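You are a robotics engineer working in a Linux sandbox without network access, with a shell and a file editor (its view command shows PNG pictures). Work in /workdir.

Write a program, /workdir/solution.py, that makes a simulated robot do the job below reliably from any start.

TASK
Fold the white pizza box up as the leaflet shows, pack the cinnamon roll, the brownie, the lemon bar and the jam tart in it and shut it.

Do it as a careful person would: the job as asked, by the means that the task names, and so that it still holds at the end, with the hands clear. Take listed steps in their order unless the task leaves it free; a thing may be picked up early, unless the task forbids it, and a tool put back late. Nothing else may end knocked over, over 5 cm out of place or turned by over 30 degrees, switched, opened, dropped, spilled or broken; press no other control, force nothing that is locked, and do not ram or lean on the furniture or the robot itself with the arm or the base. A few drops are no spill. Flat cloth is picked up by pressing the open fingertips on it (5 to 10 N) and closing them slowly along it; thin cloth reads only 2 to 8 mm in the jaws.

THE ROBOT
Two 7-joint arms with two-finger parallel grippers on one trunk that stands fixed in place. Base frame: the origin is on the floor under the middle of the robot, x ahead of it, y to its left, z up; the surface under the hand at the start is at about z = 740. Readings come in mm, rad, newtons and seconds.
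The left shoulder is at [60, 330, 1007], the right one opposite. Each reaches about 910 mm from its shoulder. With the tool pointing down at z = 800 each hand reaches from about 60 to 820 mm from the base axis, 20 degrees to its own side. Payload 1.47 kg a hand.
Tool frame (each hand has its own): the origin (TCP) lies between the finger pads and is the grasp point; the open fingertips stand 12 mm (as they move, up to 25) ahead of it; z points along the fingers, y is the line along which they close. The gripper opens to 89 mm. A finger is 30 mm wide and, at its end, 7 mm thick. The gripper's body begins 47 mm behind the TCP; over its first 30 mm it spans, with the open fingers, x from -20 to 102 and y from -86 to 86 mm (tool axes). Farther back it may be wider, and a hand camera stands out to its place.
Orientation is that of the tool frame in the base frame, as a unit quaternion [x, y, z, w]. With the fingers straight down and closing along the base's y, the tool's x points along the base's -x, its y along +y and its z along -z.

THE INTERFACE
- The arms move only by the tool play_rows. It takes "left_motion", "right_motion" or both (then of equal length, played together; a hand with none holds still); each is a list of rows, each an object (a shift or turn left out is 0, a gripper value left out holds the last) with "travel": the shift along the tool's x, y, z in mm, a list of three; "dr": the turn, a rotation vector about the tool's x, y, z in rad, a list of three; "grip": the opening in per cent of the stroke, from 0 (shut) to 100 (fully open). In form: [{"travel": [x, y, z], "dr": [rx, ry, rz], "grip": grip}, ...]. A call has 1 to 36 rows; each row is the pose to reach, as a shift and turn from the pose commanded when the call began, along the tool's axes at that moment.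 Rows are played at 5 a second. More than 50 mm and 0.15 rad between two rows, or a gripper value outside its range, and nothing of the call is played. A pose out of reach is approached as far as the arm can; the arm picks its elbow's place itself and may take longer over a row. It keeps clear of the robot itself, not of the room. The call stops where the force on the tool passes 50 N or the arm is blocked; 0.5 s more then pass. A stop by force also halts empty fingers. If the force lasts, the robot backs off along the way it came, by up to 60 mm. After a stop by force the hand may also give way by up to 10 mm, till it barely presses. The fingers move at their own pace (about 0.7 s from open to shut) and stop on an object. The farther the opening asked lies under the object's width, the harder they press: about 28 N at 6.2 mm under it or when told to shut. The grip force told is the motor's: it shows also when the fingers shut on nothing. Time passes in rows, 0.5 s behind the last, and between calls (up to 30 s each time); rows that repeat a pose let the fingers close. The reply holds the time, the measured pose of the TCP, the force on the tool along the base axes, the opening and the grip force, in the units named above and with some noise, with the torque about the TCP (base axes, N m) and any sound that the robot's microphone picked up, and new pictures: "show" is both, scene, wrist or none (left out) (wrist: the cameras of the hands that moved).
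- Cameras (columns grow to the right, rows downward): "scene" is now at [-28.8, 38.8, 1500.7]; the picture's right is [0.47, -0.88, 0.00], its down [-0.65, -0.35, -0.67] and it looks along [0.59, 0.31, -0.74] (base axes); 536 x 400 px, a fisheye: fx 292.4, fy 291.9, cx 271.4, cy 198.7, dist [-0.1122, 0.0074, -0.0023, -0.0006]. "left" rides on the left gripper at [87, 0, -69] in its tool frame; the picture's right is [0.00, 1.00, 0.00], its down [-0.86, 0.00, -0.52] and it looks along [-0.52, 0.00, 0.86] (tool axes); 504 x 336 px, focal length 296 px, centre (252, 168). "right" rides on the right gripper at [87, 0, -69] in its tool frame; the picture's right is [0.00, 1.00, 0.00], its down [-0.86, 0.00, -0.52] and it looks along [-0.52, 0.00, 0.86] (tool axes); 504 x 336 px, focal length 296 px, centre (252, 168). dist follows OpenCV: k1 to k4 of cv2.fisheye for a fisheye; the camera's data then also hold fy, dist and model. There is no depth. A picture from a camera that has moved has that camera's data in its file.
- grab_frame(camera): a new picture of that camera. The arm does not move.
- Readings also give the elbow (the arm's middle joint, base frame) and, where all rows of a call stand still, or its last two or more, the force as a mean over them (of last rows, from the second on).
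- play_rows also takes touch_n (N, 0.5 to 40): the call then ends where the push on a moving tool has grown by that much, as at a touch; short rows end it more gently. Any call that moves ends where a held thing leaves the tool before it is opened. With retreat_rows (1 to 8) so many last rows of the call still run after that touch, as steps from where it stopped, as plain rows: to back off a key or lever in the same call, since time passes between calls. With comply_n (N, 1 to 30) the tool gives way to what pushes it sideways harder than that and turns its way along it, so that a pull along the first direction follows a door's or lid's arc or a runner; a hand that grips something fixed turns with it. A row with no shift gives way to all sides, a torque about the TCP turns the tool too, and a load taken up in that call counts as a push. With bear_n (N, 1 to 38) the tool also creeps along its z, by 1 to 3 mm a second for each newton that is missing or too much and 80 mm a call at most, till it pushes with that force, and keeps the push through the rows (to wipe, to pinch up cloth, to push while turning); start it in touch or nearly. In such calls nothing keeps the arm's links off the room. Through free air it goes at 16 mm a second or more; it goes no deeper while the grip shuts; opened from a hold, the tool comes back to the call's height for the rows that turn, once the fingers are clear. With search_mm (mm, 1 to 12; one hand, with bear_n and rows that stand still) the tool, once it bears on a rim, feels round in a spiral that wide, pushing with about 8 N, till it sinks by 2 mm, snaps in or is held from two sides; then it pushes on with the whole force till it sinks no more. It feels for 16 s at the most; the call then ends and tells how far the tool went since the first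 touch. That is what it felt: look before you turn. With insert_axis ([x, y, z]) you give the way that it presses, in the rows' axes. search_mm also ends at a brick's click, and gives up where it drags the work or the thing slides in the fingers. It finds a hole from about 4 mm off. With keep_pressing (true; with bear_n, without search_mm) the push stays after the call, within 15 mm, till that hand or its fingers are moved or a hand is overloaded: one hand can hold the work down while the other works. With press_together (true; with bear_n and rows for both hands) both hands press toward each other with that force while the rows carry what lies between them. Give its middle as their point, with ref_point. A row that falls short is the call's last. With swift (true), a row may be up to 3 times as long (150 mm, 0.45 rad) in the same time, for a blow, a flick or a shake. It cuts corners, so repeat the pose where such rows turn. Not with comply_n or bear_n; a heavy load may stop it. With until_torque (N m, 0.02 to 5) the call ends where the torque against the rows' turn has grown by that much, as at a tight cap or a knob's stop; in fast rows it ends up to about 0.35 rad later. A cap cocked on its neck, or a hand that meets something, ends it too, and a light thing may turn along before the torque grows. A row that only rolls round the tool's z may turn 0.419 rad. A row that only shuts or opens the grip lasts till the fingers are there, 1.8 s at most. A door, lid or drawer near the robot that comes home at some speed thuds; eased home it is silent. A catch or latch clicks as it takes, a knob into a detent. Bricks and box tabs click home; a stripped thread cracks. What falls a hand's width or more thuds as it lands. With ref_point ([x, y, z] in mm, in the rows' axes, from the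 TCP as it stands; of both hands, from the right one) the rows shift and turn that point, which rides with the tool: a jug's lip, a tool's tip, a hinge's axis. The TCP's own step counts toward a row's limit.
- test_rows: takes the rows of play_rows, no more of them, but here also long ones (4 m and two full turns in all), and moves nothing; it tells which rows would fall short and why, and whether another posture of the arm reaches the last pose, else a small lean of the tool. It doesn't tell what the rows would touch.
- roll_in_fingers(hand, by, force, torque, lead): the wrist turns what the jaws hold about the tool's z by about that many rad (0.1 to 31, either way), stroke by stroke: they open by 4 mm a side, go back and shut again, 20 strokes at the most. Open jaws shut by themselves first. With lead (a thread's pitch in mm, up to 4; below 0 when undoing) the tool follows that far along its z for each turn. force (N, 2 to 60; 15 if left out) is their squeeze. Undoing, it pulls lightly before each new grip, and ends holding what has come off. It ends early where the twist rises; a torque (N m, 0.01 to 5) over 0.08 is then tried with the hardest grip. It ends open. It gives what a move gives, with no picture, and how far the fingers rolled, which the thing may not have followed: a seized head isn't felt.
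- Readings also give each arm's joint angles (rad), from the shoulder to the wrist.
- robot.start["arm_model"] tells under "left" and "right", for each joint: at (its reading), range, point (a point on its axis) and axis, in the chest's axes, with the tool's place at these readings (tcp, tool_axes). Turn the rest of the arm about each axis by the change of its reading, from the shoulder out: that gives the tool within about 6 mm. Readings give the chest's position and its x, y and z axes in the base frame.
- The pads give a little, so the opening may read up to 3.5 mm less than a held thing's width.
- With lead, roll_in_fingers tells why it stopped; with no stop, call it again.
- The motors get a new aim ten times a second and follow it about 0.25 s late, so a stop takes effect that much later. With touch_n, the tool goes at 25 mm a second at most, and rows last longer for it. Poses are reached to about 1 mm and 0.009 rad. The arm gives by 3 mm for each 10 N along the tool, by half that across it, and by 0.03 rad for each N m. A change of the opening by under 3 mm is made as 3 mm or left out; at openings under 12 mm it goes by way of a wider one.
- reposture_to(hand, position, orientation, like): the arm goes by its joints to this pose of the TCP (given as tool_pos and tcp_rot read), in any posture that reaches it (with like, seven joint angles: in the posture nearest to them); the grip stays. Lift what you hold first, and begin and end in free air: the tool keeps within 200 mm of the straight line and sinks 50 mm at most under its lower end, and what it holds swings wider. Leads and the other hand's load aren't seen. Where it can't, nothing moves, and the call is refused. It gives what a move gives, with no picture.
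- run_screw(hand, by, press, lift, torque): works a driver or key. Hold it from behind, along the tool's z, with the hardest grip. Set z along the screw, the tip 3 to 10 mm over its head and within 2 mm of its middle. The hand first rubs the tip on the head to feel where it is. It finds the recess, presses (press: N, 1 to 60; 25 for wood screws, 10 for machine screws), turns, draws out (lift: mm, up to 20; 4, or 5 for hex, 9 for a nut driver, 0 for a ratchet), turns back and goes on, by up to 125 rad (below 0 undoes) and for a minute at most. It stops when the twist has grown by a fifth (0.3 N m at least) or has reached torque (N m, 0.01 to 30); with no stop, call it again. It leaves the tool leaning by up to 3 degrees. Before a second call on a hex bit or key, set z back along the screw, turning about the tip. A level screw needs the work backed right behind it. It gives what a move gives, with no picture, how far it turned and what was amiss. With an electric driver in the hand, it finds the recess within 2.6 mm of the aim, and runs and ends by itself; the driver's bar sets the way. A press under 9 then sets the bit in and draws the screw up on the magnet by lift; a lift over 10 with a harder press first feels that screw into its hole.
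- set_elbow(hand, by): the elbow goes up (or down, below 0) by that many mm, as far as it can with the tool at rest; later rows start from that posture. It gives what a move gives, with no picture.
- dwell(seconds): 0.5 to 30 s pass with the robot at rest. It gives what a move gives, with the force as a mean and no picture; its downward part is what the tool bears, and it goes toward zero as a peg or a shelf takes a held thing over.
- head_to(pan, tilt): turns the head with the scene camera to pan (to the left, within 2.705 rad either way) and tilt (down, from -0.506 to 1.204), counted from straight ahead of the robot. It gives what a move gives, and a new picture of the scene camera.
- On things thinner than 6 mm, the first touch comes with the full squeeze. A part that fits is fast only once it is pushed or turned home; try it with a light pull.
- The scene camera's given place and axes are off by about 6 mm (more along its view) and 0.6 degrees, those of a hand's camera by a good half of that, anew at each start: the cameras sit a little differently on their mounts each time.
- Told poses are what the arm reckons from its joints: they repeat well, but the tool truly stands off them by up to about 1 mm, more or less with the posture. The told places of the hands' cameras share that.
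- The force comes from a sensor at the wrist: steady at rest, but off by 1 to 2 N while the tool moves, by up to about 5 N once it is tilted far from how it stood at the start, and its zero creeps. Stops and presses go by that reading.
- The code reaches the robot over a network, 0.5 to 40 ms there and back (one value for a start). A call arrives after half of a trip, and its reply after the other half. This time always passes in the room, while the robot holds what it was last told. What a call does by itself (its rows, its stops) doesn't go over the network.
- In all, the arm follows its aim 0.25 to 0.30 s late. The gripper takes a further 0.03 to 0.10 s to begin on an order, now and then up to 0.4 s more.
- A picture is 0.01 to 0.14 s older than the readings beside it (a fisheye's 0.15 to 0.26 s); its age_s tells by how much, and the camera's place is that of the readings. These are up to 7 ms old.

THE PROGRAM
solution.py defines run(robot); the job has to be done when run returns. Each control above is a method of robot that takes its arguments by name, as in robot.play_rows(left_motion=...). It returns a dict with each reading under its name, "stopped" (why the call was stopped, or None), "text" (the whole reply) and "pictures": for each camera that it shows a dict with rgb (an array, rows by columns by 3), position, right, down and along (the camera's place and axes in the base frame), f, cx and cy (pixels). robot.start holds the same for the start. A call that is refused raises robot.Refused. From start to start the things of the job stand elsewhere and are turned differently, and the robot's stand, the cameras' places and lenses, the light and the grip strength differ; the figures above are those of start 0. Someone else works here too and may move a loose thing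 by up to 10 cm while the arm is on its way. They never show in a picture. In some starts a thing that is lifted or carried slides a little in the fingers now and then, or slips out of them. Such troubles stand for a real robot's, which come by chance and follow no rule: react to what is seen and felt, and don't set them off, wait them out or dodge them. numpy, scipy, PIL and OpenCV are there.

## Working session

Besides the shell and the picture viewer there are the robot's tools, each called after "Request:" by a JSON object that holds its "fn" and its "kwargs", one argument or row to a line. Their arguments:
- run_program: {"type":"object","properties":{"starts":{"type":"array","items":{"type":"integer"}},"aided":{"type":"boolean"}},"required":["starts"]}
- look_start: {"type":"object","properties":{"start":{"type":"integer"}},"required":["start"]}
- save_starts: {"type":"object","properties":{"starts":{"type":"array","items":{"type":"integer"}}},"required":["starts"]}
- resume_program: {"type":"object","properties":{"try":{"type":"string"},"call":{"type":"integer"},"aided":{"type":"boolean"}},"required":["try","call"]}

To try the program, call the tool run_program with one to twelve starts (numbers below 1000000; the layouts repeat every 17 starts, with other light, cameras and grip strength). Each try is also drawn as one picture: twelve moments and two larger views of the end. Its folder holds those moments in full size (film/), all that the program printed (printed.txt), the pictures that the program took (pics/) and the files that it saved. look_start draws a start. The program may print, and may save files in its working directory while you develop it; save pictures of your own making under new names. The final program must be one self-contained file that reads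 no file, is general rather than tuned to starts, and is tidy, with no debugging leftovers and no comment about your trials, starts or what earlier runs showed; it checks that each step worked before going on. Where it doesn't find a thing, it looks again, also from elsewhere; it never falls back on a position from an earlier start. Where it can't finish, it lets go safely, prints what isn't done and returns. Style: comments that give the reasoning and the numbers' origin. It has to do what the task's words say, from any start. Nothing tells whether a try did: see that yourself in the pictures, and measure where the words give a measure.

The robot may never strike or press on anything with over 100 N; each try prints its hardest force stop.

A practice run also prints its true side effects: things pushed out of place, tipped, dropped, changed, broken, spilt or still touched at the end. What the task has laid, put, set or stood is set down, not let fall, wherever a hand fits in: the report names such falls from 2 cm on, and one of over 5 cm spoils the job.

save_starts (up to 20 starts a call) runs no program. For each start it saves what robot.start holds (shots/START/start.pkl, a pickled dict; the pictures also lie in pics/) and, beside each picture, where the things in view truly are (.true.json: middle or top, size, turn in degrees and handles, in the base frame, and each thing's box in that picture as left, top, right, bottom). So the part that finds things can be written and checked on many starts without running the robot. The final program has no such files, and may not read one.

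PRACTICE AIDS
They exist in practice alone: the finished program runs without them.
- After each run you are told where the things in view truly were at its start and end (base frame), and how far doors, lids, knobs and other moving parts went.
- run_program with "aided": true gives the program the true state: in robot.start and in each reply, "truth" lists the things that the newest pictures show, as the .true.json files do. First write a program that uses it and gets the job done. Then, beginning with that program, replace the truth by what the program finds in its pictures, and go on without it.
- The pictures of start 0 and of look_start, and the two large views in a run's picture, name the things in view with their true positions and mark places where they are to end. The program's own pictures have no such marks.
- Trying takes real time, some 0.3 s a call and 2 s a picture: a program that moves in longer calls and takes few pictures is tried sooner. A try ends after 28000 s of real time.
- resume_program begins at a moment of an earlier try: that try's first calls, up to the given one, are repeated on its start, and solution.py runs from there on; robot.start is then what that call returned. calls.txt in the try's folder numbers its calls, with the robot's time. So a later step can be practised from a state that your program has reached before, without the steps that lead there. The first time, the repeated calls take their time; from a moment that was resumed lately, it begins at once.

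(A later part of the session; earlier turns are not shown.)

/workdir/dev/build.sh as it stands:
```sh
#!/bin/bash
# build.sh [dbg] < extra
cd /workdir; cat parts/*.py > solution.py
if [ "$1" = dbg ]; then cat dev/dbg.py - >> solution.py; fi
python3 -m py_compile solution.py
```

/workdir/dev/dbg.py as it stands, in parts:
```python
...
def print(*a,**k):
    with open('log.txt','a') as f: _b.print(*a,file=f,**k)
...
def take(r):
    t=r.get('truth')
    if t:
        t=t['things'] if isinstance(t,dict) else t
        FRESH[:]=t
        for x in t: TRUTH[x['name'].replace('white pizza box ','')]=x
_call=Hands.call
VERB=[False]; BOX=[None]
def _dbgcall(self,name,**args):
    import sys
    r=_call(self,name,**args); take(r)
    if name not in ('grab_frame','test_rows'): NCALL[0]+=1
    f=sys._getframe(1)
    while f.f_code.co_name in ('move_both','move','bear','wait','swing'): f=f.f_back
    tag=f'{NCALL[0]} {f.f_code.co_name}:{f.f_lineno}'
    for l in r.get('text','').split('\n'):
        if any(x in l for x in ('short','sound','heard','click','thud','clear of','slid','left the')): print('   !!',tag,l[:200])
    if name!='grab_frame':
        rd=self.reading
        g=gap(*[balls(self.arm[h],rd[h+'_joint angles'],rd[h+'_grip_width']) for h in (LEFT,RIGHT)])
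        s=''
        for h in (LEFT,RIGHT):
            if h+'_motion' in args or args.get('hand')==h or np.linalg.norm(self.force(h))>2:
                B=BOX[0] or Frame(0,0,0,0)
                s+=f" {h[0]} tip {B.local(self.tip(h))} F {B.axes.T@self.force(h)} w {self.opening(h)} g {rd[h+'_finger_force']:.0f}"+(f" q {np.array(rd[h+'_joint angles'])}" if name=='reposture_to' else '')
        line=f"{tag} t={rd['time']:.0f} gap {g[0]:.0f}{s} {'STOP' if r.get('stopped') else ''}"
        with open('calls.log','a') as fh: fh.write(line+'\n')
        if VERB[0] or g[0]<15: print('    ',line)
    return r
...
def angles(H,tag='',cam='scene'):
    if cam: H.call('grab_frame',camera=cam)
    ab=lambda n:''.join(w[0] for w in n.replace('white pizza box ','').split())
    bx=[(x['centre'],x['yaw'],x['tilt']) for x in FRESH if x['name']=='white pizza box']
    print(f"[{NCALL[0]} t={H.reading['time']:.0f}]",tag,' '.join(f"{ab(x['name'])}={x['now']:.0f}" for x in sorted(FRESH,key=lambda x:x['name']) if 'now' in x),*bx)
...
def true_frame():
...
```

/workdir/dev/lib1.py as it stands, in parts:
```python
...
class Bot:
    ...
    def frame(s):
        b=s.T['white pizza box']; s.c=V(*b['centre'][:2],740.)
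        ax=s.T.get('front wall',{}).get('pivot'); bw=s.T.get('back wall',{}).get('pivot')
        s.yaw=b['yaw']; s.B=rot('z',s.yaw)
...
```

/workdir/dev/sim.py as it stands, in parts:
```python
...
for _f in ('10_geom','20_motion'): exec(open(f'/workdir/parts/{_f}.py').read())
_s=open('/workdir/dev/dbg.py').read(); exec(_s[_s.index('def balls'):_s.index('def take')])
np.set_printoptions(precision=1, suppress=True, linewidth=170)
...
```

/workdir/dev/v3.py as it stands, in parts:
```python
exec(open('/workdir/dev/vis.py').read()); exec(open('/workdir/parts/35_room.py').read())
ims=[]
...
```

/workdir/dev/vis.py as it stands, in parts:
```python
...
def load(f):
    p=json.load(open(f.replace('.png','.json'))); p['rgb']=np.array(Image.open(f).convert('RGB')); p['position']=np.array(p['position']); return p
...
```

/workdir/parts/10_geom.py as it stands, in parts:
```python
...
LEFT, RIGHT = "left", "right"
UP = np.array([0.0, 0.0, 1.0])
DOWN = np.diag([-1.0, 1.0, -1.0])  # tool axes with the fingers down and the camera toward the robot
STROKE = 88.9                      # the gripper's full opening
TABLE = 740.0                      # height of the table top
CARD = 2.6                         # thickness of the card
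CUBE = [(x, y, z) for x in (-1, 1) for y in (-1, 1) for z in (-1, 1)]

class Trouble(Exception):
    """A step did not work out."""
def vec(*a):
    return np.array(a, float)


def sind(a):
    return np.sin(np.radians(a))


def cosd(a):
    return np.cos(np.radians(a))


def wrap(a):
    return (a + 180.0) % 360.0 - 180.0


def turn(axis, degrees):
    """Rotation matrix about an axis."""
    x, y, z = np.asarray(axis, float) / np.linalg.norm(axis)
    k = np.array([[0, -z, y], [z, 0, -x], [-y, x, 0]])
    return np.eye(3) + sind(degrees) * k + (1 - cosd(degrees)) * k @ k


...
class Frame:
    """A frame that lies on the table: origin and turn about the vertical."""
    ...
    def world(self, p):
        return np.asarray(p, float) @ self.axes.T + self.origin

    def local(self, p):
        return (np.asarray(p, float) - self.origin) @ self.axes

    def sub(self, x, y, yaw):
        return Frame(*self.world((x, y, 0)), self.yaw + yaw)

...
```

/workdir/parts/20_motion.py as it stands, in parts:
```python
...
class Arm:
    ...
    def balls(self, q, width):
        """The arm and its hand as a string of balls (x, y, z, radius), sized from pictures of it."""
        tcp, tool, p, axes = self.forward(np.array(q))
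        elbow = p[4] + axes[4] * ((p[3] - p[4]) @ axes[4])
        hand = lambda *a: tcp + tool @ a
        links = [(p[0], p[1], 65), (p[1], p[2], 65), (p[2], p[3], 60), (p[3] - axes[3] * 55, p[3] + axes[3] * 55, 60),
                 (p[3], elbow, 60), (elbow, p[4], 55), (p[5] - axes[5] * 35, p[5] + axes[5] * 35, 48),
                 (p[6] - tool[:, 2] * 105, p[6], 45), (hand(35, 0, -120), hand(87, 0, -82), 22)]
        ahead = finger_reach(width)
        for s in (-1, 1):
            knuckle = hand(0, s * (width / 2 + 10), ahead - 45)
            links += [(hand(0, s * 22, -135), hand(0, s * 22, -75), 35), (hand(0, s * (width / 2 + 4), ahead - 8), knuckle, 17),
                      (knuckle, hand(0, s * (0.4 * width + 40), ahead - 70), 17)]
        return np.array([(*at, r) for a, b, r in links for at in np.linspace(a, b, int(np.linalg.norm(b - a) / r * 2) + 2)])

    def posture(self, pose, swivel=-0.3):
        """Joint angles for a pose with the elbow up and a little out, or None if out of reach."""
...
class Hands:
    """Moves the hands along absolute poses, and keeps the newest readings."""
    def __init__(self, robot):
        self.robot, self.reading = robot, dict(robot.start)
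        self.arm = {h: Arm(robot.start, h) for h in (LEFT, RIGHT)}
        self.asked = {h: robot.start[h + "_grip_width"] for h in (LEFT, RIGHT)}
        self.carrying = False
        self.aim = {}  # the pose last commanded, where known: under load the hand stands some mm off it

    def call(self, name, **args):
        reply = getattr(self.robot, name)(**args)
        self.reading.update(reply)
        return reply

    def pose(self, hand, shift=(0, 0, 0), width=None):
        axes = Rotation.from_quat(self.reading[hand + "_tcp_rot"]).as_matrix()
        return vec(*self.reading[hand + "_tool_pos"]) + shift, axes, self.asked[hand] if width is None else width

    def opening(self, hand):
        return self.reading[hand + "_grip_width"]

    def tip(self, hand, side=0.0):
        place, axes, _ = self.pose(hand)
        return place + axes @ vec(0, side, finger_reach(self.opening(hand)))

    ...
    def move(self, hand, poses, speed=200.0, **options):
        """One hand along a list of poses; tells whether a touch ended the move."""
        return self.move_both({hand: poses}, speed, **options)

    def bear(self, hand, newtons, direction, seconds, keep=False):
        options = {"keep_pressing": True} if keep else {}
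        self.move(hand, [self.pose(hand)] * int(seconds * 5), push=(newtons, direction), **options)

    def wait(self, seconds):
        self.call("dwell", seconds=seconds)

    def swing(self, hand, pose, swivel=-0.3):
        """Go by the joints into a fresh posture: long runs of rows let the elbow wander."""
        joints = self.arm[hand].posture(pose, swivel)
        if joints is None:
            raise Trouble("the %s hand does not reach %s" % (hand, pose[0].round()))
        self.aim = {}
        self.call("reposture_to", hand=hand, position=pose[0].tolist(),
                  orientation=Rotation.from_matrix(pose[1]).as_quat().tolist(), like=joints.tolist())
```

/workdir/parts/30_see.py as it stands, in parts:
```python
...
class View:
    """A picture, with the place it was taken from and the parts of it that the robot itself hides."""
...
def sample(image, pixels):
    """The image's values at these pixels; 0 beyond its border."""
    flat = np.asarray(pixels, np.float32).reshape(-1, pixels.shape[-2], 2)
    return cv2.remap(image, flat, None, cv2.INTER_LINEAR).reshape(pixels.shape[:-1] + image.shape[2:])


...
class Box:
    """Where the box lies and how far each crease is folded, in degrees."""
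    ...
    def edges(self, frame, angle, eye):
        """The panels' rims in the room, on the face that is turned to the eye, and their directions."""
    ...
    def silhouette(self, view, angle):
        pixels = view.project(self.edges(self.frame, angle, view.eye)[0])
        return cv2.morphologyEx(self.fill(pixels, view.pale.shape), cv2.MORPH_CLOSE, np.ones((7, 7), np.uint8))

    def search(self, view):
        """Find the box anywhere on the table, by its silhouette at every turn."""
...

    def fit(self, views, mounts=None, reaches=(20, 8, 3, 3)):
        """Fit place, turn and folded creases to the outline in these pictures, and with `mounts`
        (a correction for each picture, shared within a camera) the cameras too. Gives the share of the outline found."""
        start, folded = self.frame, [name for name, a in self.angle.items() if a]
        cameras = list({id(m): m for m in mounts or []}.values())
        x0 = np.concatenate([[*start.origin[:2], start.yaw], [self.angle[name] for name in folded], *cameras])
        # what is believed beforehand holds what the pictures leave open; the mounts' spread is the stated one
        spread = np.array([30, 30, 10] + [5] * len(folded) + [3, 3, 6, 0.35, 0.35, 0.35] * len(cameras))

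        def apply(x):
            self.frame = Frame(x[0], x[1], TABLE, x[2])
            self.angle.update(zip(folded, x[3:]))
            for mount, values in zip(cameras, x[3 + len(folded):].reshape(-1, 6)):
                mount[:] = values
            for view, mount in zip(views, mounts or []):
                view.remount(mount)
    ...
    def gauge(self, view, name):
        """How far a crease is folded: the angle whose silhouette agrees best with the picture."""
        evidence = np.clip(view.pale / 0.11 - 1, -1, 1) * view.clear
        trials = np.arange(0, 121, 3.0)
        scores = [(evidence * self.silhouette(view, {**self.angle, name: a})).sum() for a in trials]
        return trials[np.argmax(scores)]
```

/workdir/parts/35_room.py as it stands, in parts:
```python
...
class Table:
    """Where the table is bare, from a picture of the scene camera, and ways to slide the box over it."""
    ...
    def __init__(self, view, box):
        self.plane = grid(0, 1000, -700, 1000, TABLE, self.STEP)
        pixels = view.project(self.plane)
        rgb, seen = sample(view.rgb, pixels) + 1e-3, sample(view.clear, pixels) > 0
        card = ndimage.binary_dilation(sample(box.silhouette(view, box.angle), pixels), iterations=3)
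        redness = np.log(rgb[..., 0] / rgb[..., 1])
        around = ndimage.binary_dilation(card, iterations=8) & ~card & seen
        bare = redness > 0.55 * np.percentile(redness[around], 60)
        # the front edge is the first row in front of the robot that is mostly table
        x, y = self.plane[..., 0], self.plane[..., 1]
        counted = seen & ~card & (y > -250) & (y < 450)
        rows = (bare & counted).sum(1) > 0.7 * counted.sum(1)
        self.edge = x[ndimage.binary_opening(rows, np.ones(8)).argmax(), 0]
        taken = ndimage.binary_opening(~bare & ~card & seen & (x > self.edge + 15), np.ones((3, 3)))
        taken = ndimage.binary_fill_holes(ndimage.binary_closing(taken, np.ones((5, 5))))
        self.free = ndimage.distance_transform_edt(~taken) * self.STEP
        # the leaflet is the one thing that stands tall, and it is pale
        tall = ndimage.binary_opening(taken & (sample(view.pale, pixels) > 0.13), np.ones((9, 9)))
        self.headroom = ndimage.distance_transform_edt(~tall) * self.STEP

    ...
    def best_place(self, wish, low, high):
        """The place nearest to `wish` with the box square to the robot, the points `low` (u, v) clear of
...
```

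View /workdir/dev/a.png

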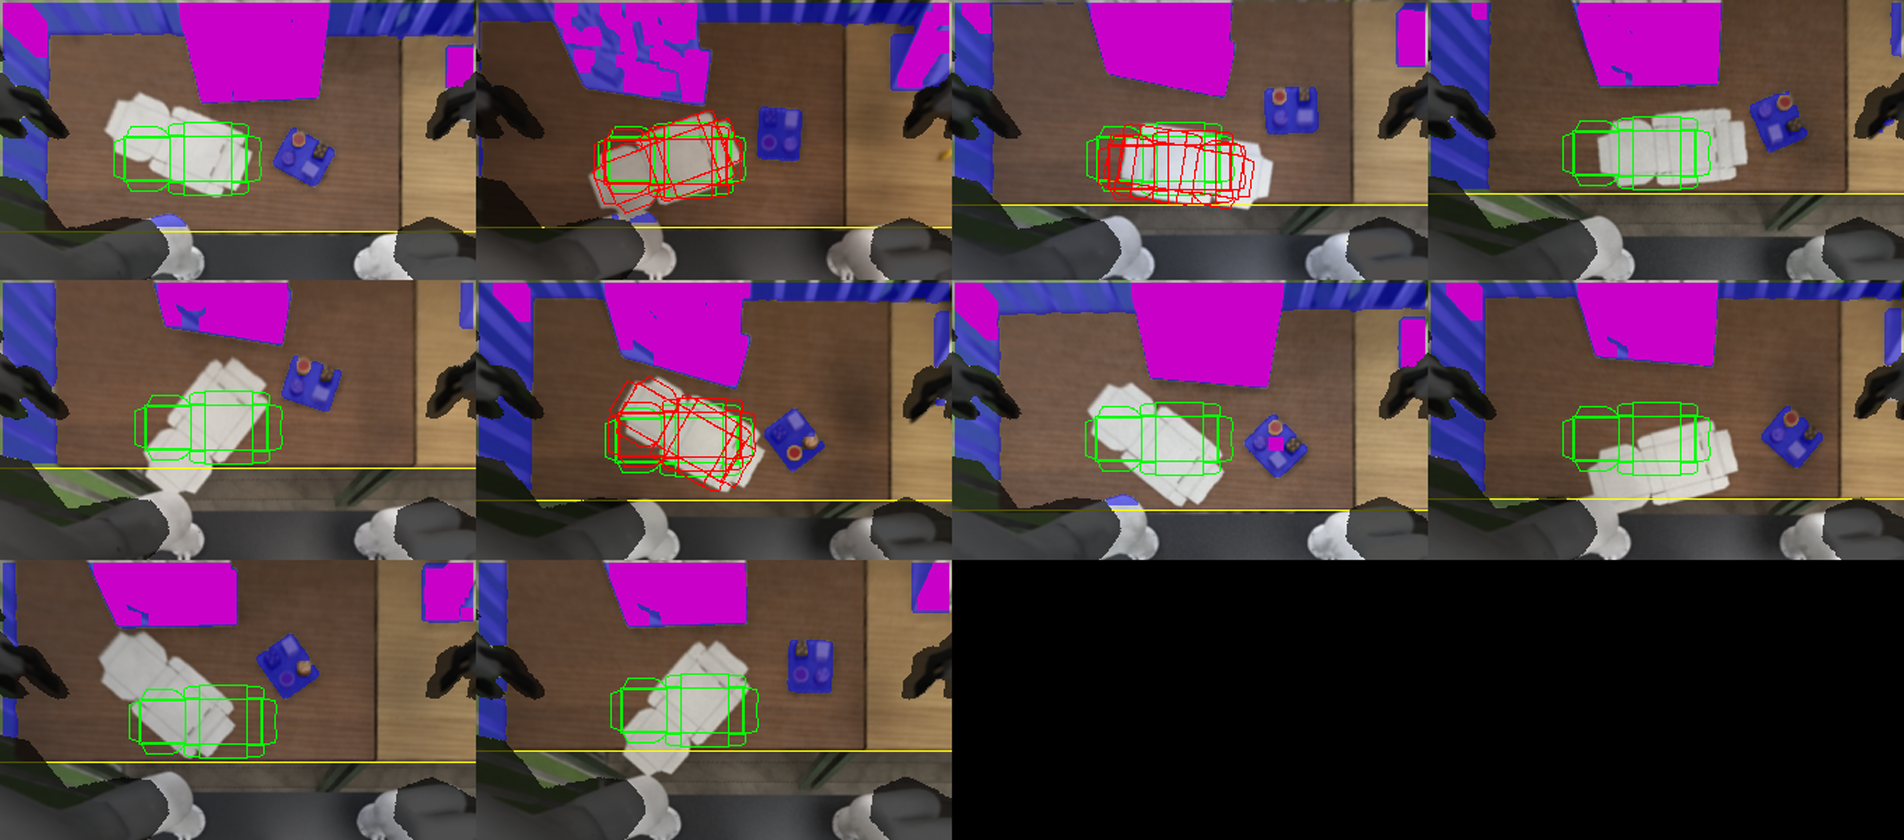

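```bash
cd /workdir; python3 - <<'E'
s=open('parts/35_room.py').read()
s=s.replace('''        # the leaflet is the one thing that stands tall, and it is pale
        tall = ndimage.binary_opening(taken & (sample(view.pale, pixels) > 0.13), np.ones((9, 9)))
''','''        # what hides over twice the tin's area (1100 cells) is taken to stand tall, as the leaflet does
        labels, _ = ndimage.label(taken)
        tall = taken & (np.bincount(labels.ravel()) > 2400)[labels]
''')
open('parts/35_room.py','w').write(s)
s=open('parts/20_motion.py').read()
s=s.replace("(p[0], p[1], 65), (p[1], p[2], 65), (p[2], p[3], 60)","(p[0], p[1], 80), (p[1], p[2], 80), (p[2], p[3], 65)")
s=s.replace('''        reply = getattr(self.robot, name)(**args)
        self.reading.update(reply)
        return reply
''','''        try:
            reply = getattr(self.robot, name)(**args)
        except self.robot.Refused as refusal:
            raise Trouble(str(refusal))
        self.reading.update(reply)
        self.clicks += sum(line.count("click") for line in reply["text"].splitlines() if "heard" in line)
        return reply

    def balls(self):
        return np.vstack([arm.balls(self.reading[h + "_joint angles"], self.opening(h)) for h, arm in self.arm.items()])
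''')
s=s.replace("        self.carrying = False\n","        self.carrying, self.clicks = False, 0\n")
s=s.replace('''    def swing(self, hand, pose, swivel=-0.3):
        """Go by the joints into a fresh posture: long runs of rows let the elbow wander."""
''','''    def grip(self, hand, width, rows=4):
        self.move(hand, [(*self.aim.get(hand, self.pose(hand))[:2], width)] * rows)

    def swing(self, hand, pose, swivel=-0.3):
        """Go by the joints into a fresh posture: long runs of rows let the elbow wander."""
''')
open('parts/20_motion.py','w').write(s)
s=open('parts/30_see.py').read()
s=s.replace("def fit(self, views, mounts=None, reaches=(20, 8, 3, 3)):","def fit(self, views, mounts=None, reaches=(20, 8, 3, 3), doubt=30):")
s=s.replace("np.array([30, 30, 10] + [5] * len(folded)","np.array([doubt, doubt, doubt / 3] + [5] * len(folded)")
s=s.replace('''        trials = np.arange(0, 121, 3.0)
        scores = [(evidence * self.silhouette(view, {**self.angle, name: a})).sum() for a in trials]
        return trials[np.argmax(scores)]
''','''        trials = np.arange(-20, 121, 3.0)
        scores = [(evidence * self.silhouette(view, {**self.angle, name: a})).sum() for a in trials]
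        # among angles that look alike, the expected one stands
        self.angle[name] = trials[np.argmax(scores - np.abs(trials - self.angle[name]))]

    def footprint(self):
        return self.edges(Frame(0, 0, 0, 0), self.angle, UP)[0][::3, :2]
''')
open('parts/30_see.py','w').write(s)
s=open('parts/10_geom.py').read()
s+='''

ROOM = Frame(0, 0, TABLE, 0)
'''
open('parts/10_geom.py','w').write(s)
E
cat > parts/40_bench.py <<'E'


# ---------------------------------------------------------------- looking, holding and shifting

class Bench:
    """What all steps share: finding the box, keeping it in reach, holding it down, and trying again."""

    PARK = {LEFT: (330, 560, 270), RIGHT: (330, -400, 270)}  # here the arms leave the table in view

    def __init__(self, robot):
        self.hands, self.box, self.table = Hands(robot), Box(), None
        self.mount = {camera: np.zeros(6) for camera in ("scene", LEFT, RIGHT)}
        self.white = {}
        self.braced = {}
        self.place = None  # where the box is to lie for the work in hand

    def view(self, camera, white=None):
        self.hands.wait(0.5)  # a picture is older than its readings, so it is taken at rest
        picture = self.hands.call("grab_frame", camera=camera)["pictures"][camera]
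        return View(picture, self.hands.balls(), self.mount[camera], white)

    def look(self, hand, at, height, spin=180, tilts=(20, 10, 0, -10), white=None):
        """A picture from above a point of the table. Tilted by 31 degrees, a hand's camera would look straight down."""
        H = self.hands
        for tilt in tilts:
            axes = turn(UP, spin) @ DOWN @ turn((0, 1, 0), tilt)
            pose = vec(*at[:2], TABLE + height) - axes @ CAMERA, axes, STROKE
            if H.arm[hand].posture(pose) is not None:
                break
        H.swing(hand, pose)
        H.grip(hand, STROKE, 1)
        return self.view(hand, white)

    def park(self, hand):
        pose = ROOM.pose(self.PARK[hand], 180, STROKE)
        if np.linalg.norm(self.hands.pose(hand)[0] - pose[0]) > 10:
            self.hands.swing(hand, pose)

    def withdraw(self):
        """Let go of whatever is held and rise straight clear of it; the right arm makes room for the left one's camera."""
        H = self.hands
        for hand in sorted((RIGHT, LEFT), key=lambda h: h in self.braced):
            if hand in self.braced:
                back = -self.braced.pop(hand)
                H.move(hand, [H.pose(hand, back * 0.5 + 5 * UP), H.pose(hand, back + 12 * UP)])
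            elif H.opening(hand) > H.asked[hand] + 1.5:
                H.grip(hand, min(H.opening(hand) + 12, STROKE))
            rise = TABLE + 110 - H.tip(hand)[2]
            if rise > 5:
                H.move(hand, [H.pose(hand, rise * UP)], 150)
        self.park(RIGHT)

    def survey(self):
        """Find the box anew, and the bare table round it, with the scene camera."""
        H, box = self.hands, self.box
        for hand in (RIGHT, LEFT):
            self.park(hand)
        for pan, tilt in ((0.25, 1.0), (0.55, 0.9), (-0.1, 0.9)):
            H.call("head_to", pan=pan, tilt=tilt)
            scene = self.view("scene")
            box.search(scene)
            box.fit([scene], reaches=(6, 3, 3))
            close = self.look(LEFT, box.frame.world((0, 60, 0)) + (30, 0, 0), 330)
            box.fit([close])
            if box.fit([scene, close], [self.mount["scene"], self.mount[LEFT].copy()], (8, 4, 3, 3)) > 0.6:
                self.table = Table(scene, box)
                return
            self.park(LEFT)
        raise Trouble("the box is not to be seen")

    def locate(self, v=40, gauge=()):
        """Measure the box's place, and the named creases, from above the point v of its middle line."""
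        box = self.box
        for last in (False, True):
            expected = dict(box.angle)
            view = self.look(LEFT, box.frame.world((0, v, 0)) + (30, 0, 0), 330)
            share = box.fit([view])
            if gauge:
                box.angle.update(expected)
                for name in gauge:
                    box.gauge(view, name)
                share = box.fit([view], reaches=(8, 3, 3))
            if share > 0.7:
                return
            box.angle.update(expected)
            if not last:
                self.survey()
        raise Trouble("the box does not look as it should")

    def calibrate(self):
        """The hands' cameras sit some mm off their told places. Pictures of the flat blank with the
        hands spun three ways tell those errors from the blank's own place."""
        box = self.box
        for _ in range(3):
            views, mounts = [], []
            for hand, stands in ((LEFT, ((30, 60, 330, 180), (0, -60, 210, 90), (0, 160, 210, 270))),
                                 (RIGHT, ((30, -40, 300, 180), (0, 40, 210, 270), (0, -140, 210, 90)))):
                for u, v, height, spin in stands:
                    views.append(self.look(hand, box.frame.world((u, v, 0)), height, spin))
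                    mounts.append(self.mount[hand])
                self.white[hand] = views[-3].white
                self.park(hand)
            if box.fit(views, mounts) > 0.8:
                return
            for hand in (LEFT, RIGHT):
                self.mount[hand][:] = 0
            self.survey()
        raise Trouble("the cameras do not agree on the blank")

    def slide(self):
        """Press two fingertips on the box's floor and take the box along to its place."""
        H, box = self.hands, self.box
        spot = vec(0, 60, 0)  # the blank's centre of weight
        ends = [vec(*frame.world(spot)[:2], frame.yaw) for frame in (box.frame, self.place)]
        way = self.table.way(*ends, box.footprint() - spot[:2])
        # the left wrist rolls about 170 degrees either way from a spin of 150
        spin = min((-180, 0, 180, 360), key=lambda s: abs((way[0, 2] + way[-1, 2]) / 2 + s - 150))
        at = lambda place, z: Frame(*place[:2], TABLE, place[2]).pose((0, 0, z), spin, 80)
        H.swing(LEFT, at(way[0], 130))
        H.move(LEFT, [at(way[0], 60)])
        self.touch_down(LEFT, at(way[0], -3))
        H.bear(LEFT, 6, -UP, 1)
        z = ROOM.local(H.tip(LEFT))[2]
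        steps = [p for a, b in zip(way, way[1:]) for p in np.linspace(a, b, int((np.abs(b - a) / (14, 14, 4)).max()) + 2)[1:]]
        H.move(LEFT, [at(p, z) for p in steps], push=(6, -UP))
        box.frame = self.place

    def bring(self, v=40):
        """Bring the box to its place, unless it lies there within what the hands can spare."""
        for _ in range(4):
            off = self.box.frame.origin - self.place.origin
            if np.abs(off).max() < 15 and abs(wrap(self.box.frame.yaw)) < 5:
                return
            try:
                self.slide()
            except Trouble as trouble:
                print("Sliding the box:", trouble)
            self.withdraw()
            self.locate(v)
        raise Trouble("the box does not slide to its place")

    def touch_down(self, hand, pose):
        touched = self.hands.move(hand, [pose], touch_n=4)
        if not touched or self.hands.tip(hand)[2] > TABLE + 15:
            raise Trouble("the %s hand does not find the card under it" % hand)

    def hold(self, holder, spot, lean, brace, other_pose, spin=180):
        """One hand pins the box to the table while the other comes to `other_pose` and checks where the box lies."""
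        H, box = self.hands, self.box
        above = lambda z: box.frame.pose((*spot, z), spin, 0, lean)
        for hand in (LEFT, RIGHT):
            pose = above(110) if hand == holder else other_pose
            H.swing(hand, pose, -0.7 if hand == holder == RIGHT else -0.3)  # that elbow out, clear of the left arm
            H.grip(hand, pose[2], 1)
        H.move(holder, [above(60)])
        self.touch_down(holder, above(-3))
        # A pressing arm gives outward and the folding hand pushes the card, so the holder is drawn the other way.
        inward = (H.arm[holder].points[0] - H.tip(holder)) * (1, 1, 0)
        shift = self.braced[holder] = 5.5 * (inward / np.linalg.norm(inward) + box.frame.axes @ vec(*brace, 0))
        H.move(holder, [H.pose(holder, shift * min(k / 5, 1)) for k in range(9)], push=(25, -UP), keep_pressing=True)
        before = box.frame
        share = box.fit([self.view(LEFT if holder == RIGHT else RIGHT)], reaches=(10, 4, 3), doubt=3)
        if share < 0.5 or np.linalg.norm(box.frame.origin - before.origin) > 10:
            raise Trouble("the box has moved")

    def insist(self, what, act, done, tries=3):
        """Act and check, till the check holds."""
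        for _ in range(tries):
            self.bring()
            try:
                act()
            except Trouble as trouble:
                print("%s: %s" % (what, trouble))
            self.withdraw()
            if done():
                return
        raise Trouble("%s did not work out" % what)
E
cat > parts/50_fold.py <<'E'


# ---------------------------------------------------------------- folding

def lid_point(wall, lid, s, n):
    """(v, z) of the point s mm along the lid and n mm off its inner side, with back wall and lid at these angles."""
    return (86.6 + 46.7 * cosd(wall) + s * cosd(wall + lid) - n * sind(wall + lid),
            1.3 + 46.7 * sind(wall) + s * sind(wall + lid) + n * cosd(wall + lid))


class Folding(Bench):
    """The leaflet's folds. A crease that is held for 7 s keeps about 0.6 of its angle, so each is folded too far."""

    # crease (u, v, way out), panel's length, folding hand with its spin and sideways lean, angles (wanted, least);
    # the holder's spot, lean and brace
    FLAPS = {"near side": ((-81.4, -10, 180), 47.5, RIGHT, -90, 14, (91, 82), (40, 15), (20, 20), (-1, 0)),
             "far side": ((81.4, 10, 0), 47.5, LEFT, 270, 14, (91, 82), (-25, -15), (-8, -28), (1, 0)),
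             "near wing": ((-76.5, 200, 180), 39.5, RIGHT, -90, 14, (92, 85), (40, 215), (20, 20), (-1, 0)),
             "far wing": ((76.5, 225, 0), 39.5, LEFT, 270, 14, (92, 85), (-15, 195), (-8, -28), (1, 0)),
             "flap": ((0, 297, 90), 39, LEFT, 90, 0, (75, 60), (0, 185), (0, -28), (0, 1))}

    @staticmethod
    def pad(crease, spin):
        """Poses of the outer finger's pad, x mm out from a crease and z mm up, with the fingers apart."""
        side = -0.5 * np.sign(sind(spin))
        return lambda x, z, lean, y=0, roll=0, width=36: crease.pose((x, y, z), spin, width, (lean, roll), side * width)

    def lift_edge(self, hand, crease, spin, length, push, top):
        """No finger gets under flat card. So a pad presses against the panel's edge and takes it up
        by friction; the edge then stays high enough for the finger to slip under."""
        H, out, pad = self.hands, crease.axes[:, 0], self.pad(crease, spin)
        H.move(hand, [pad(length + 8, 25, 6), pad(length + 7, 2, 6)], 150)
        H.move(hand, [pad(length + 7, 1, 6)] * 3 + [pad(length + 2, 1, 6)], 15, push=(2, -UP))
        reach = (H.tip(hand) - H.arm[hand].points[0]) * (1, 1, 0)
        H.bear(hand, push, -out - UP * (0.1 + 0.2 * out @ reach / np.linalg.norm(reach)), 0.8)
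        x, _, z = crease.local(H.tip(hand, -18 * np.sign(sind(spin))))
        if abs(x - length) > 8:
            raise Trouble("the finger misses the card's edge")
        H.move(hand, [pad(x + length * (cosd(a) - 1), z + length * sind(a), 6) for a in np.linspace(3, top, 7)],
               0.55 * length, push=(push, -out * cosd(top / 2) - UP * sind(top / 2)))
        H.move(hand, [H.pose(hand, out * 25)], 80)

    def fold_flap(self, name):
        H, box = self.hands, self.box
        where, length, hand, spin, roll, (wanted, least), *holding = self.FLAPS[name]
        over = wanted / 0.6

        def act():
            nonlocal over
            if box.angle[name] > 45:
                over = min(over + (wanted - box.angle[name]) / 0.6, 165)
            self.hold(RIGHT if hand == LEFT else LEFT, *holding,
                      box.frame.sub(*where).pose((length + 10, 60 * (roll > 0), 120), spin, 36, (6, 0)),
                      190 if hand == RIGHT else 180)
            crease = box.frame.sub(*where)
            if box.angle[name] < 20:
                self.lift_edge(hand, crease, spin, length, 12, 33)
            pad, r = self.pad(crease, spin), 0.76 * length
            at = lambda a, r, lean=20, roll=0, width=36: pad(r * cosd(a) + 1.3 * sind(a), 1.3 + r * sind(a) - 1.3 * cosd(a),
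                                                             lean, 0, roll, width)
            H.move(hand, [pad(length + 6, 3, 20)], 80)
            if H.move(hand, [pad(length - 3, 3, 20), at(15, length - 6)], touch_n=10):
                raise Trouble("the finger does not get under the card")
            # toward the end the hand leans away from the holder, and the inner finger draws in
            H.move(hand, [at(30, length - 8), at(45, r + 2), at(65, r)]
                   + [at(85 + (over - 85) * k / 4, r, 19 - k, roll * (k + 1) / 5, 33.6 - 2.4 * k) for k in range(5)], 50)
            H.wait(7)
            box.angle[name] = wanted
            H.move(hand, [at(min(125, over - 10), r, 20, roll * 0.7, 24), at(90, r, 20, roll * 0.7, 30),
                          pad(15, length + 12, 15, 0, roll * 0.7), pad(30, length + 50, 6, roll * 1.4, roll * 0.35)], 100)

        def done():
            self.locate(30 if abs(where[1]) < 50 else 170, [name])
            return box.angle[name] >= least

        self.insist("Folding the " + name, act, done)

    def fold_ears(self, end):
        """Shut fingers sweep each ear of the front or back end round its upright crease, into the tray."""
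        H, box = self.hands, self.box
        sv, hand, holder = (1, LEFT, RIGHT) if end == "back" else (-1, RIGHT, LEFT)
        ears = {"%s %s ear" % (side, end): su for side, su in (("far", 1), ("near", -1))[::sv]}
        at = lambda su, inward, past, z=22: box.frame.pose((su * (87 - inward), sv * (83.3 + past), z), 180, 0, (0, sv * 12))

        def act():
            self.hold(holder, (0, -52 * sv), (0, -15 * sv), (0, min(sv, 0)), at(sv, -32, 52, 110))
            for name, su in ears.items():
                if box.angle[name] < 50:
                    H.move(hand, [at(su, -55, 52, 80), at(su, -55, 52)])
                    H.move(hand, [at(su, *p) for p in ((-12, 50), (9, 42), (22, 26), (34, 10), (39, -8), (36, -20))], 70)
                    H.wait(1.5)
                    box.angle[name] = 80
                    H.move(hand, [at(su, 45, -5), at(su, 45, 5, 85)], 150)

        def done():
            self.locate(30, ears)
            return all(box.angle[name] >= 50 for name in ears)

        self.insist("Folding the %s ears" % end, act, done)

    def fold_front(self):
        """Raise the front wall, roll its upper half over the ears, and press its tabs into the floor's slots."""
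        H, box = self.hands, self.box
        panels = ("front wall", "wall top", "inner wall")

        def act():
            self.hold(LEFT, (0, 55), (0, 15), (0, -1), box.frame.pose((0, -180, 110), 180, 36, (0, -6)))
            crease = box.frame.sub(0, -86.6, -90)
            if box.angle["front wall"] < 20:
                self.lift_edge(RIGHT, crease, -90, 97.4, 7, 42)
                pad = self.pad(crease, -90)
                at = lambda a, r: pad(r * cosd(a), r * sind(a), 12)
                H.move(RIGHT, [pad(104, 3, 12)], 80)
                if H.move(RIGHT, [pad(95, 3, 12), at(12, 92)], touch_n=10):
                    raise Trouble("the finger does not get under the card")
                H.move(RIGHT, [at(25, 88), at(45, 84), at(70, 80), at(90, 78), at(100, 76)], 80)
                box.angle["front wall"] = 55
                H.move(RIGHT, [at(70, 80), at(45, 90), pad(135, 60, 8)], 150)
            self.roll_over(crease)
            box.angle.update(dict.fromkeys(panels, 90.0))
            self.lock_tabs(crease)

        def done():
            self.locate(0, panels[:1])
            return H.clicks >= clicks + 2 and box.angle["front wall"] > 83

        clicks = H.clicks
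        self.insist("Folding the front wall", act, done)

    def roll_over(self, crease):
        H = self.hands
        # the pad of the finger inside the tray, s mm in from the crease
        inner = lambda s, z, width=0, lean=0: crease.pose((-s, 0, z), -90, width, (lean, 0), -width / 2)
        H.move(RIGHT, [inner(-105, 46, 0, 8)])
        # shut fingers push the wall upright against the ears, then bend its upper half over them
        H.move(RIGHT, [inner(-56, 62, 0, 8), inner(-13, 86, 0, 8), inner(10, 88, 0, 8)], 80)
        H.move(RIGHT, [inner(24, 83, 0, 8), inner(34, 74, 0, 8), inner(31, 66, 0, 5), inner(33, 55)], 40)
        # the outer finger goes back over the wall and keeps it upright while the inner one takes the card down
        H.move(RIGHT, [inner(32, 54, 4), inner(32, 53, 40)], 15)
        H.move(RIGHT, [inner(36, 42, 42), inner(38, 28, 44), inner(36, 18, 41), inner(30, 9, 35, -3), inner(24, 6, 29, -5)], 30)
        self.pinch(crease, 18, ((-5, 8, 7), (0, 7, 8), (5, 5, 9), (10, 4, 10), (5, 3, 10), (0, 3, 10)))
        H.move(RIGHT, [inner(16, 10, 26)])

    def pinch(self, crease, width, rocking):
        """Squeeze the double wall at its foot and rock it, so that the tabs scrape along to their slots."""
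        poses = [(*crease.pose((-s, 0, z), -90, width, (lean, 0))[:2], 0) for lean, s, z in rocking]
        self.hands.move(RIGHT, poses[:1] * 5 + [pose for pose in poses[1:] for _ in range(2)], 30)

    def lock_tabs(self, crease):
        H = self.hands
        at = lambda s, z, width: crease.pose((-s, 0, z), -90, width)
        clicks = H.clicks
        for _ in range(3):
            H.move(RIGHT, [at(3, 7, 26)], 80)
            self.pinch(crease, 12, ((0, 3, 7), (0, 0, 7), (-4, 1, 7), (-8, 2, 6), (0, 3, 7)))
            H.move(RIGHT, [at(3, 7, 26)] * 2 + [at(3, 75, 26), at(4, 75, 0), at(4, 75, 0), at(4, 55, 0)])
            for newtons in (8, 20):
                H.bear(RIGHT, newtons, -UP, 1.4)
            H.move(RIGHT, [at(4, 75, 0), at(3, 75, 26), at(3, 75, 26)])
            if H.clicks >= clicks + 2:
                return

    def raise_lid(self):
        """The right hand holds the tray by its side, the left takes the lid up by a wing. Let go, the lid sinks back half way."""
        H, box = self.hands, self.box
        side = lambda z: box.frame.pose((-81.4, -42, z), 90, 24, (0, -20))
        wing = lambda a, width, n=19: box.frame.pose((76, *lid_point(a, 0, 80, n)), 90, width, (0, 52 - a))

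        def act():
            for hand, pose in ((LEFT, wing(0, 26, 110)), (RIGHT, side(110))):
                H.swing(hand, pose)
                H.grip(hand, pose[2], 1)
            for hand, near, pose in ((RIGHT, side(65), side(20)), (LEFT, wing(0, 26, 60), wing(0, 26))):
                H.move(hand, [near])
                if H.move(hand, [pose], touch_n=5):
                    raise Trouble("the %s hand comes down on the card" % hand)
                H.grip(hand, 0, 5)
                if not 1.5 < H.opening(hand) < 6:
                    raise Trouble("the %s hand has no card between its fingers" % hand)
            H.move(LEFT, [wing(a, 0) for a in range(12, 97, 12)], 100)
            H.wait(7)
            box.angle.update({"back wall": 39.0, "lid": 9.0})
            H.move(LEFT, [wing(a, 0) for a in (84, 72, 62, 54)], 100)
            H.grip(LEFT, 26, 2)
            H.move(LEFT, [wing(54, 26, 70), H.pose(LEFT, 120 * UP)])

        def done():
            self.locate(30, ["back wall"])
            return box.angle["back wall"] > 22

        self.insist("Raising the lid", act, done)

    def choose_place(self, wish, extra):
        """Room is needed for the card, for a finger at the points `extra`, and higher up for the hand beyond the far side."""
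        outline = self.box.footprint()
        high = [(175, v) for v in range(-140, 340, 20)] + [(u, 380) for u in (-60, 0, 60, 120)]
        self.place = self.table.best_place(wish, np.vstack([outline, extra]), np.array(high))

    def fold(self):
        self.survey()
        # in these two places the tray, and then the lid, lie midway in the reach of both hands
        self.choose_place((430, 180), [(-20, -210), (20, -210)])
        self.bring()
        self.calibrate()
        self.fold_flap("near side")
        self.fold_flap("far side")
        self.fold_ears("back")
        self.fold_ears("front")
        self.fold_front()
        self.choose_place((430, 130), [(-90, -105), (0, -105), (90, -105)])
        for name in ("near wing", "far wing", "flap"):
            self.fold_flap(name)
        self.raise_lid()
E
python3 - <<'E'
s=open('/workdir/parts/10_geom.py').read()
s=s.replace("CUBE = [","CAMERA = np.array([87.0, 0, -69])  # a hand's camera in its tool frame\nCUBE = [")
open('/workdir/parts/10_geom.py','w').write(s)
s=open('/workdir/dev/dbg.py').read()
s=s.replace("while f.f_code.co_name in ('move_both','move','bear','wait','swing')","while f.f_code.co_name in ('move_both','move','bear','wait','swing','grip','view')")
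s=s.replace("    r=_call(self,name,**args); take(r)\n","    try: r=_call(self,name,**args)\n    except Trouble as e:\n        print('   !! refused',name,args.get('hand'),str(e)[:200]); raise\n    take(r); HH[0]=self\n")
s=s.replace("VERB=[False]; BOX=[None]","VERB=[False]; BOX=[None]; HH=[None]")
s=s.replace("if VERB[0] or g[0]<15","if VERB[0] or g[0]<10 or (r.get('stopped') and 'as was asked' not in r['stopped'])")
s=s.replace("{'STOP' if r.get('stopped') else ''}","{'STOP '+r['stopped'][:60] if r.get('stopped') else ''}")
s+='''
_fit=Box.fit
def _dbgfit(self,views,*a,**k):
    import sys
    q=_fit(self,views,*a,**k); BOX[0]=self.frame; who=sys._getframe(1).f_code.co_name
    T=true_frame(); e='' if T is None else f" err {self.frame.origin[:2]-T.origin[:2]} {wrap(self.frame.yaw-T.yaw):.1f}"
    tn={x['name'].replace('white pizza box ','').replace('left','near').replace('right','far').replace('lid wing','wing').replace('lid flap','flap'):x['now'] for x in FRESH if 'now' in x}
    ab=lambda n:''.join(w[0] for w in n.split())
    an=' '.join(f"{ab(n)}={a:.0f}"+(f"/{tn[n]:.0f}" if n in tn else '') for n,a in self.angle.items() if a)
    line=f"[{NCALL[0]} t={HH[0].reading['time']:.0f}] {who} q={q:.2f} {self.frame.origin[:2]} {self.frame.yaw:.1f}{e} {an}"
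    with open('calls.log','a') as fh: fh.write(line+'\\n')
    LASTFIT[0]=line
    if who in('hold','calibrate') or VERB[0]: print(line)
    return q
Box.fit=_dbgfit; LASTFIT=['']
def _after(cls,name):
    f=getattr(cls,name)
    def g(self,*a,**k):
        try: return f(self,*a,**k)
        finally: print(LASTFIT[0])
    setattr(cls,name,g)
_after(Bench,'locate'); _after(Bench,'survey')
'''
open('/workdir/dev/dbg.py','w').write(s)
E
python3 - <<'E'
import json,glob
t=json.load(open(glob.glob('/workdir/shots/0/pics/*scene.true.json')[0])); t=t['things'] if isinstance(t,dict) else t
print([x['name'] for x in t])
E
dev/build.sh dbg <<'E'
def run(robot):
    take(robot.start); J=Folding(robot)
    J.survey()
    J.choose_place((430, 180), [(-20, -210), (20, -210)]); print('place',J.place.origin,'edge',J.table.edge,J.mount)
    J.bring()
    J.calibrate(); print(J.mount)
    J.fold_flap("near side")
E
```

```text
['white pizza box', 'cinnamon roll', 'white pizza box inside', 'brownie', 'lemon bar', 'jam tart', 'baking tin', 'white pizza box front wall', 'white pizza box inner wall', 'white pizza box wall top', 'white pizza box left front ear', 'white pizza box right front ear', 'white pizza box left side', 'leaflet', 'white pizza box right side', 'white pizza box back wall']
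```

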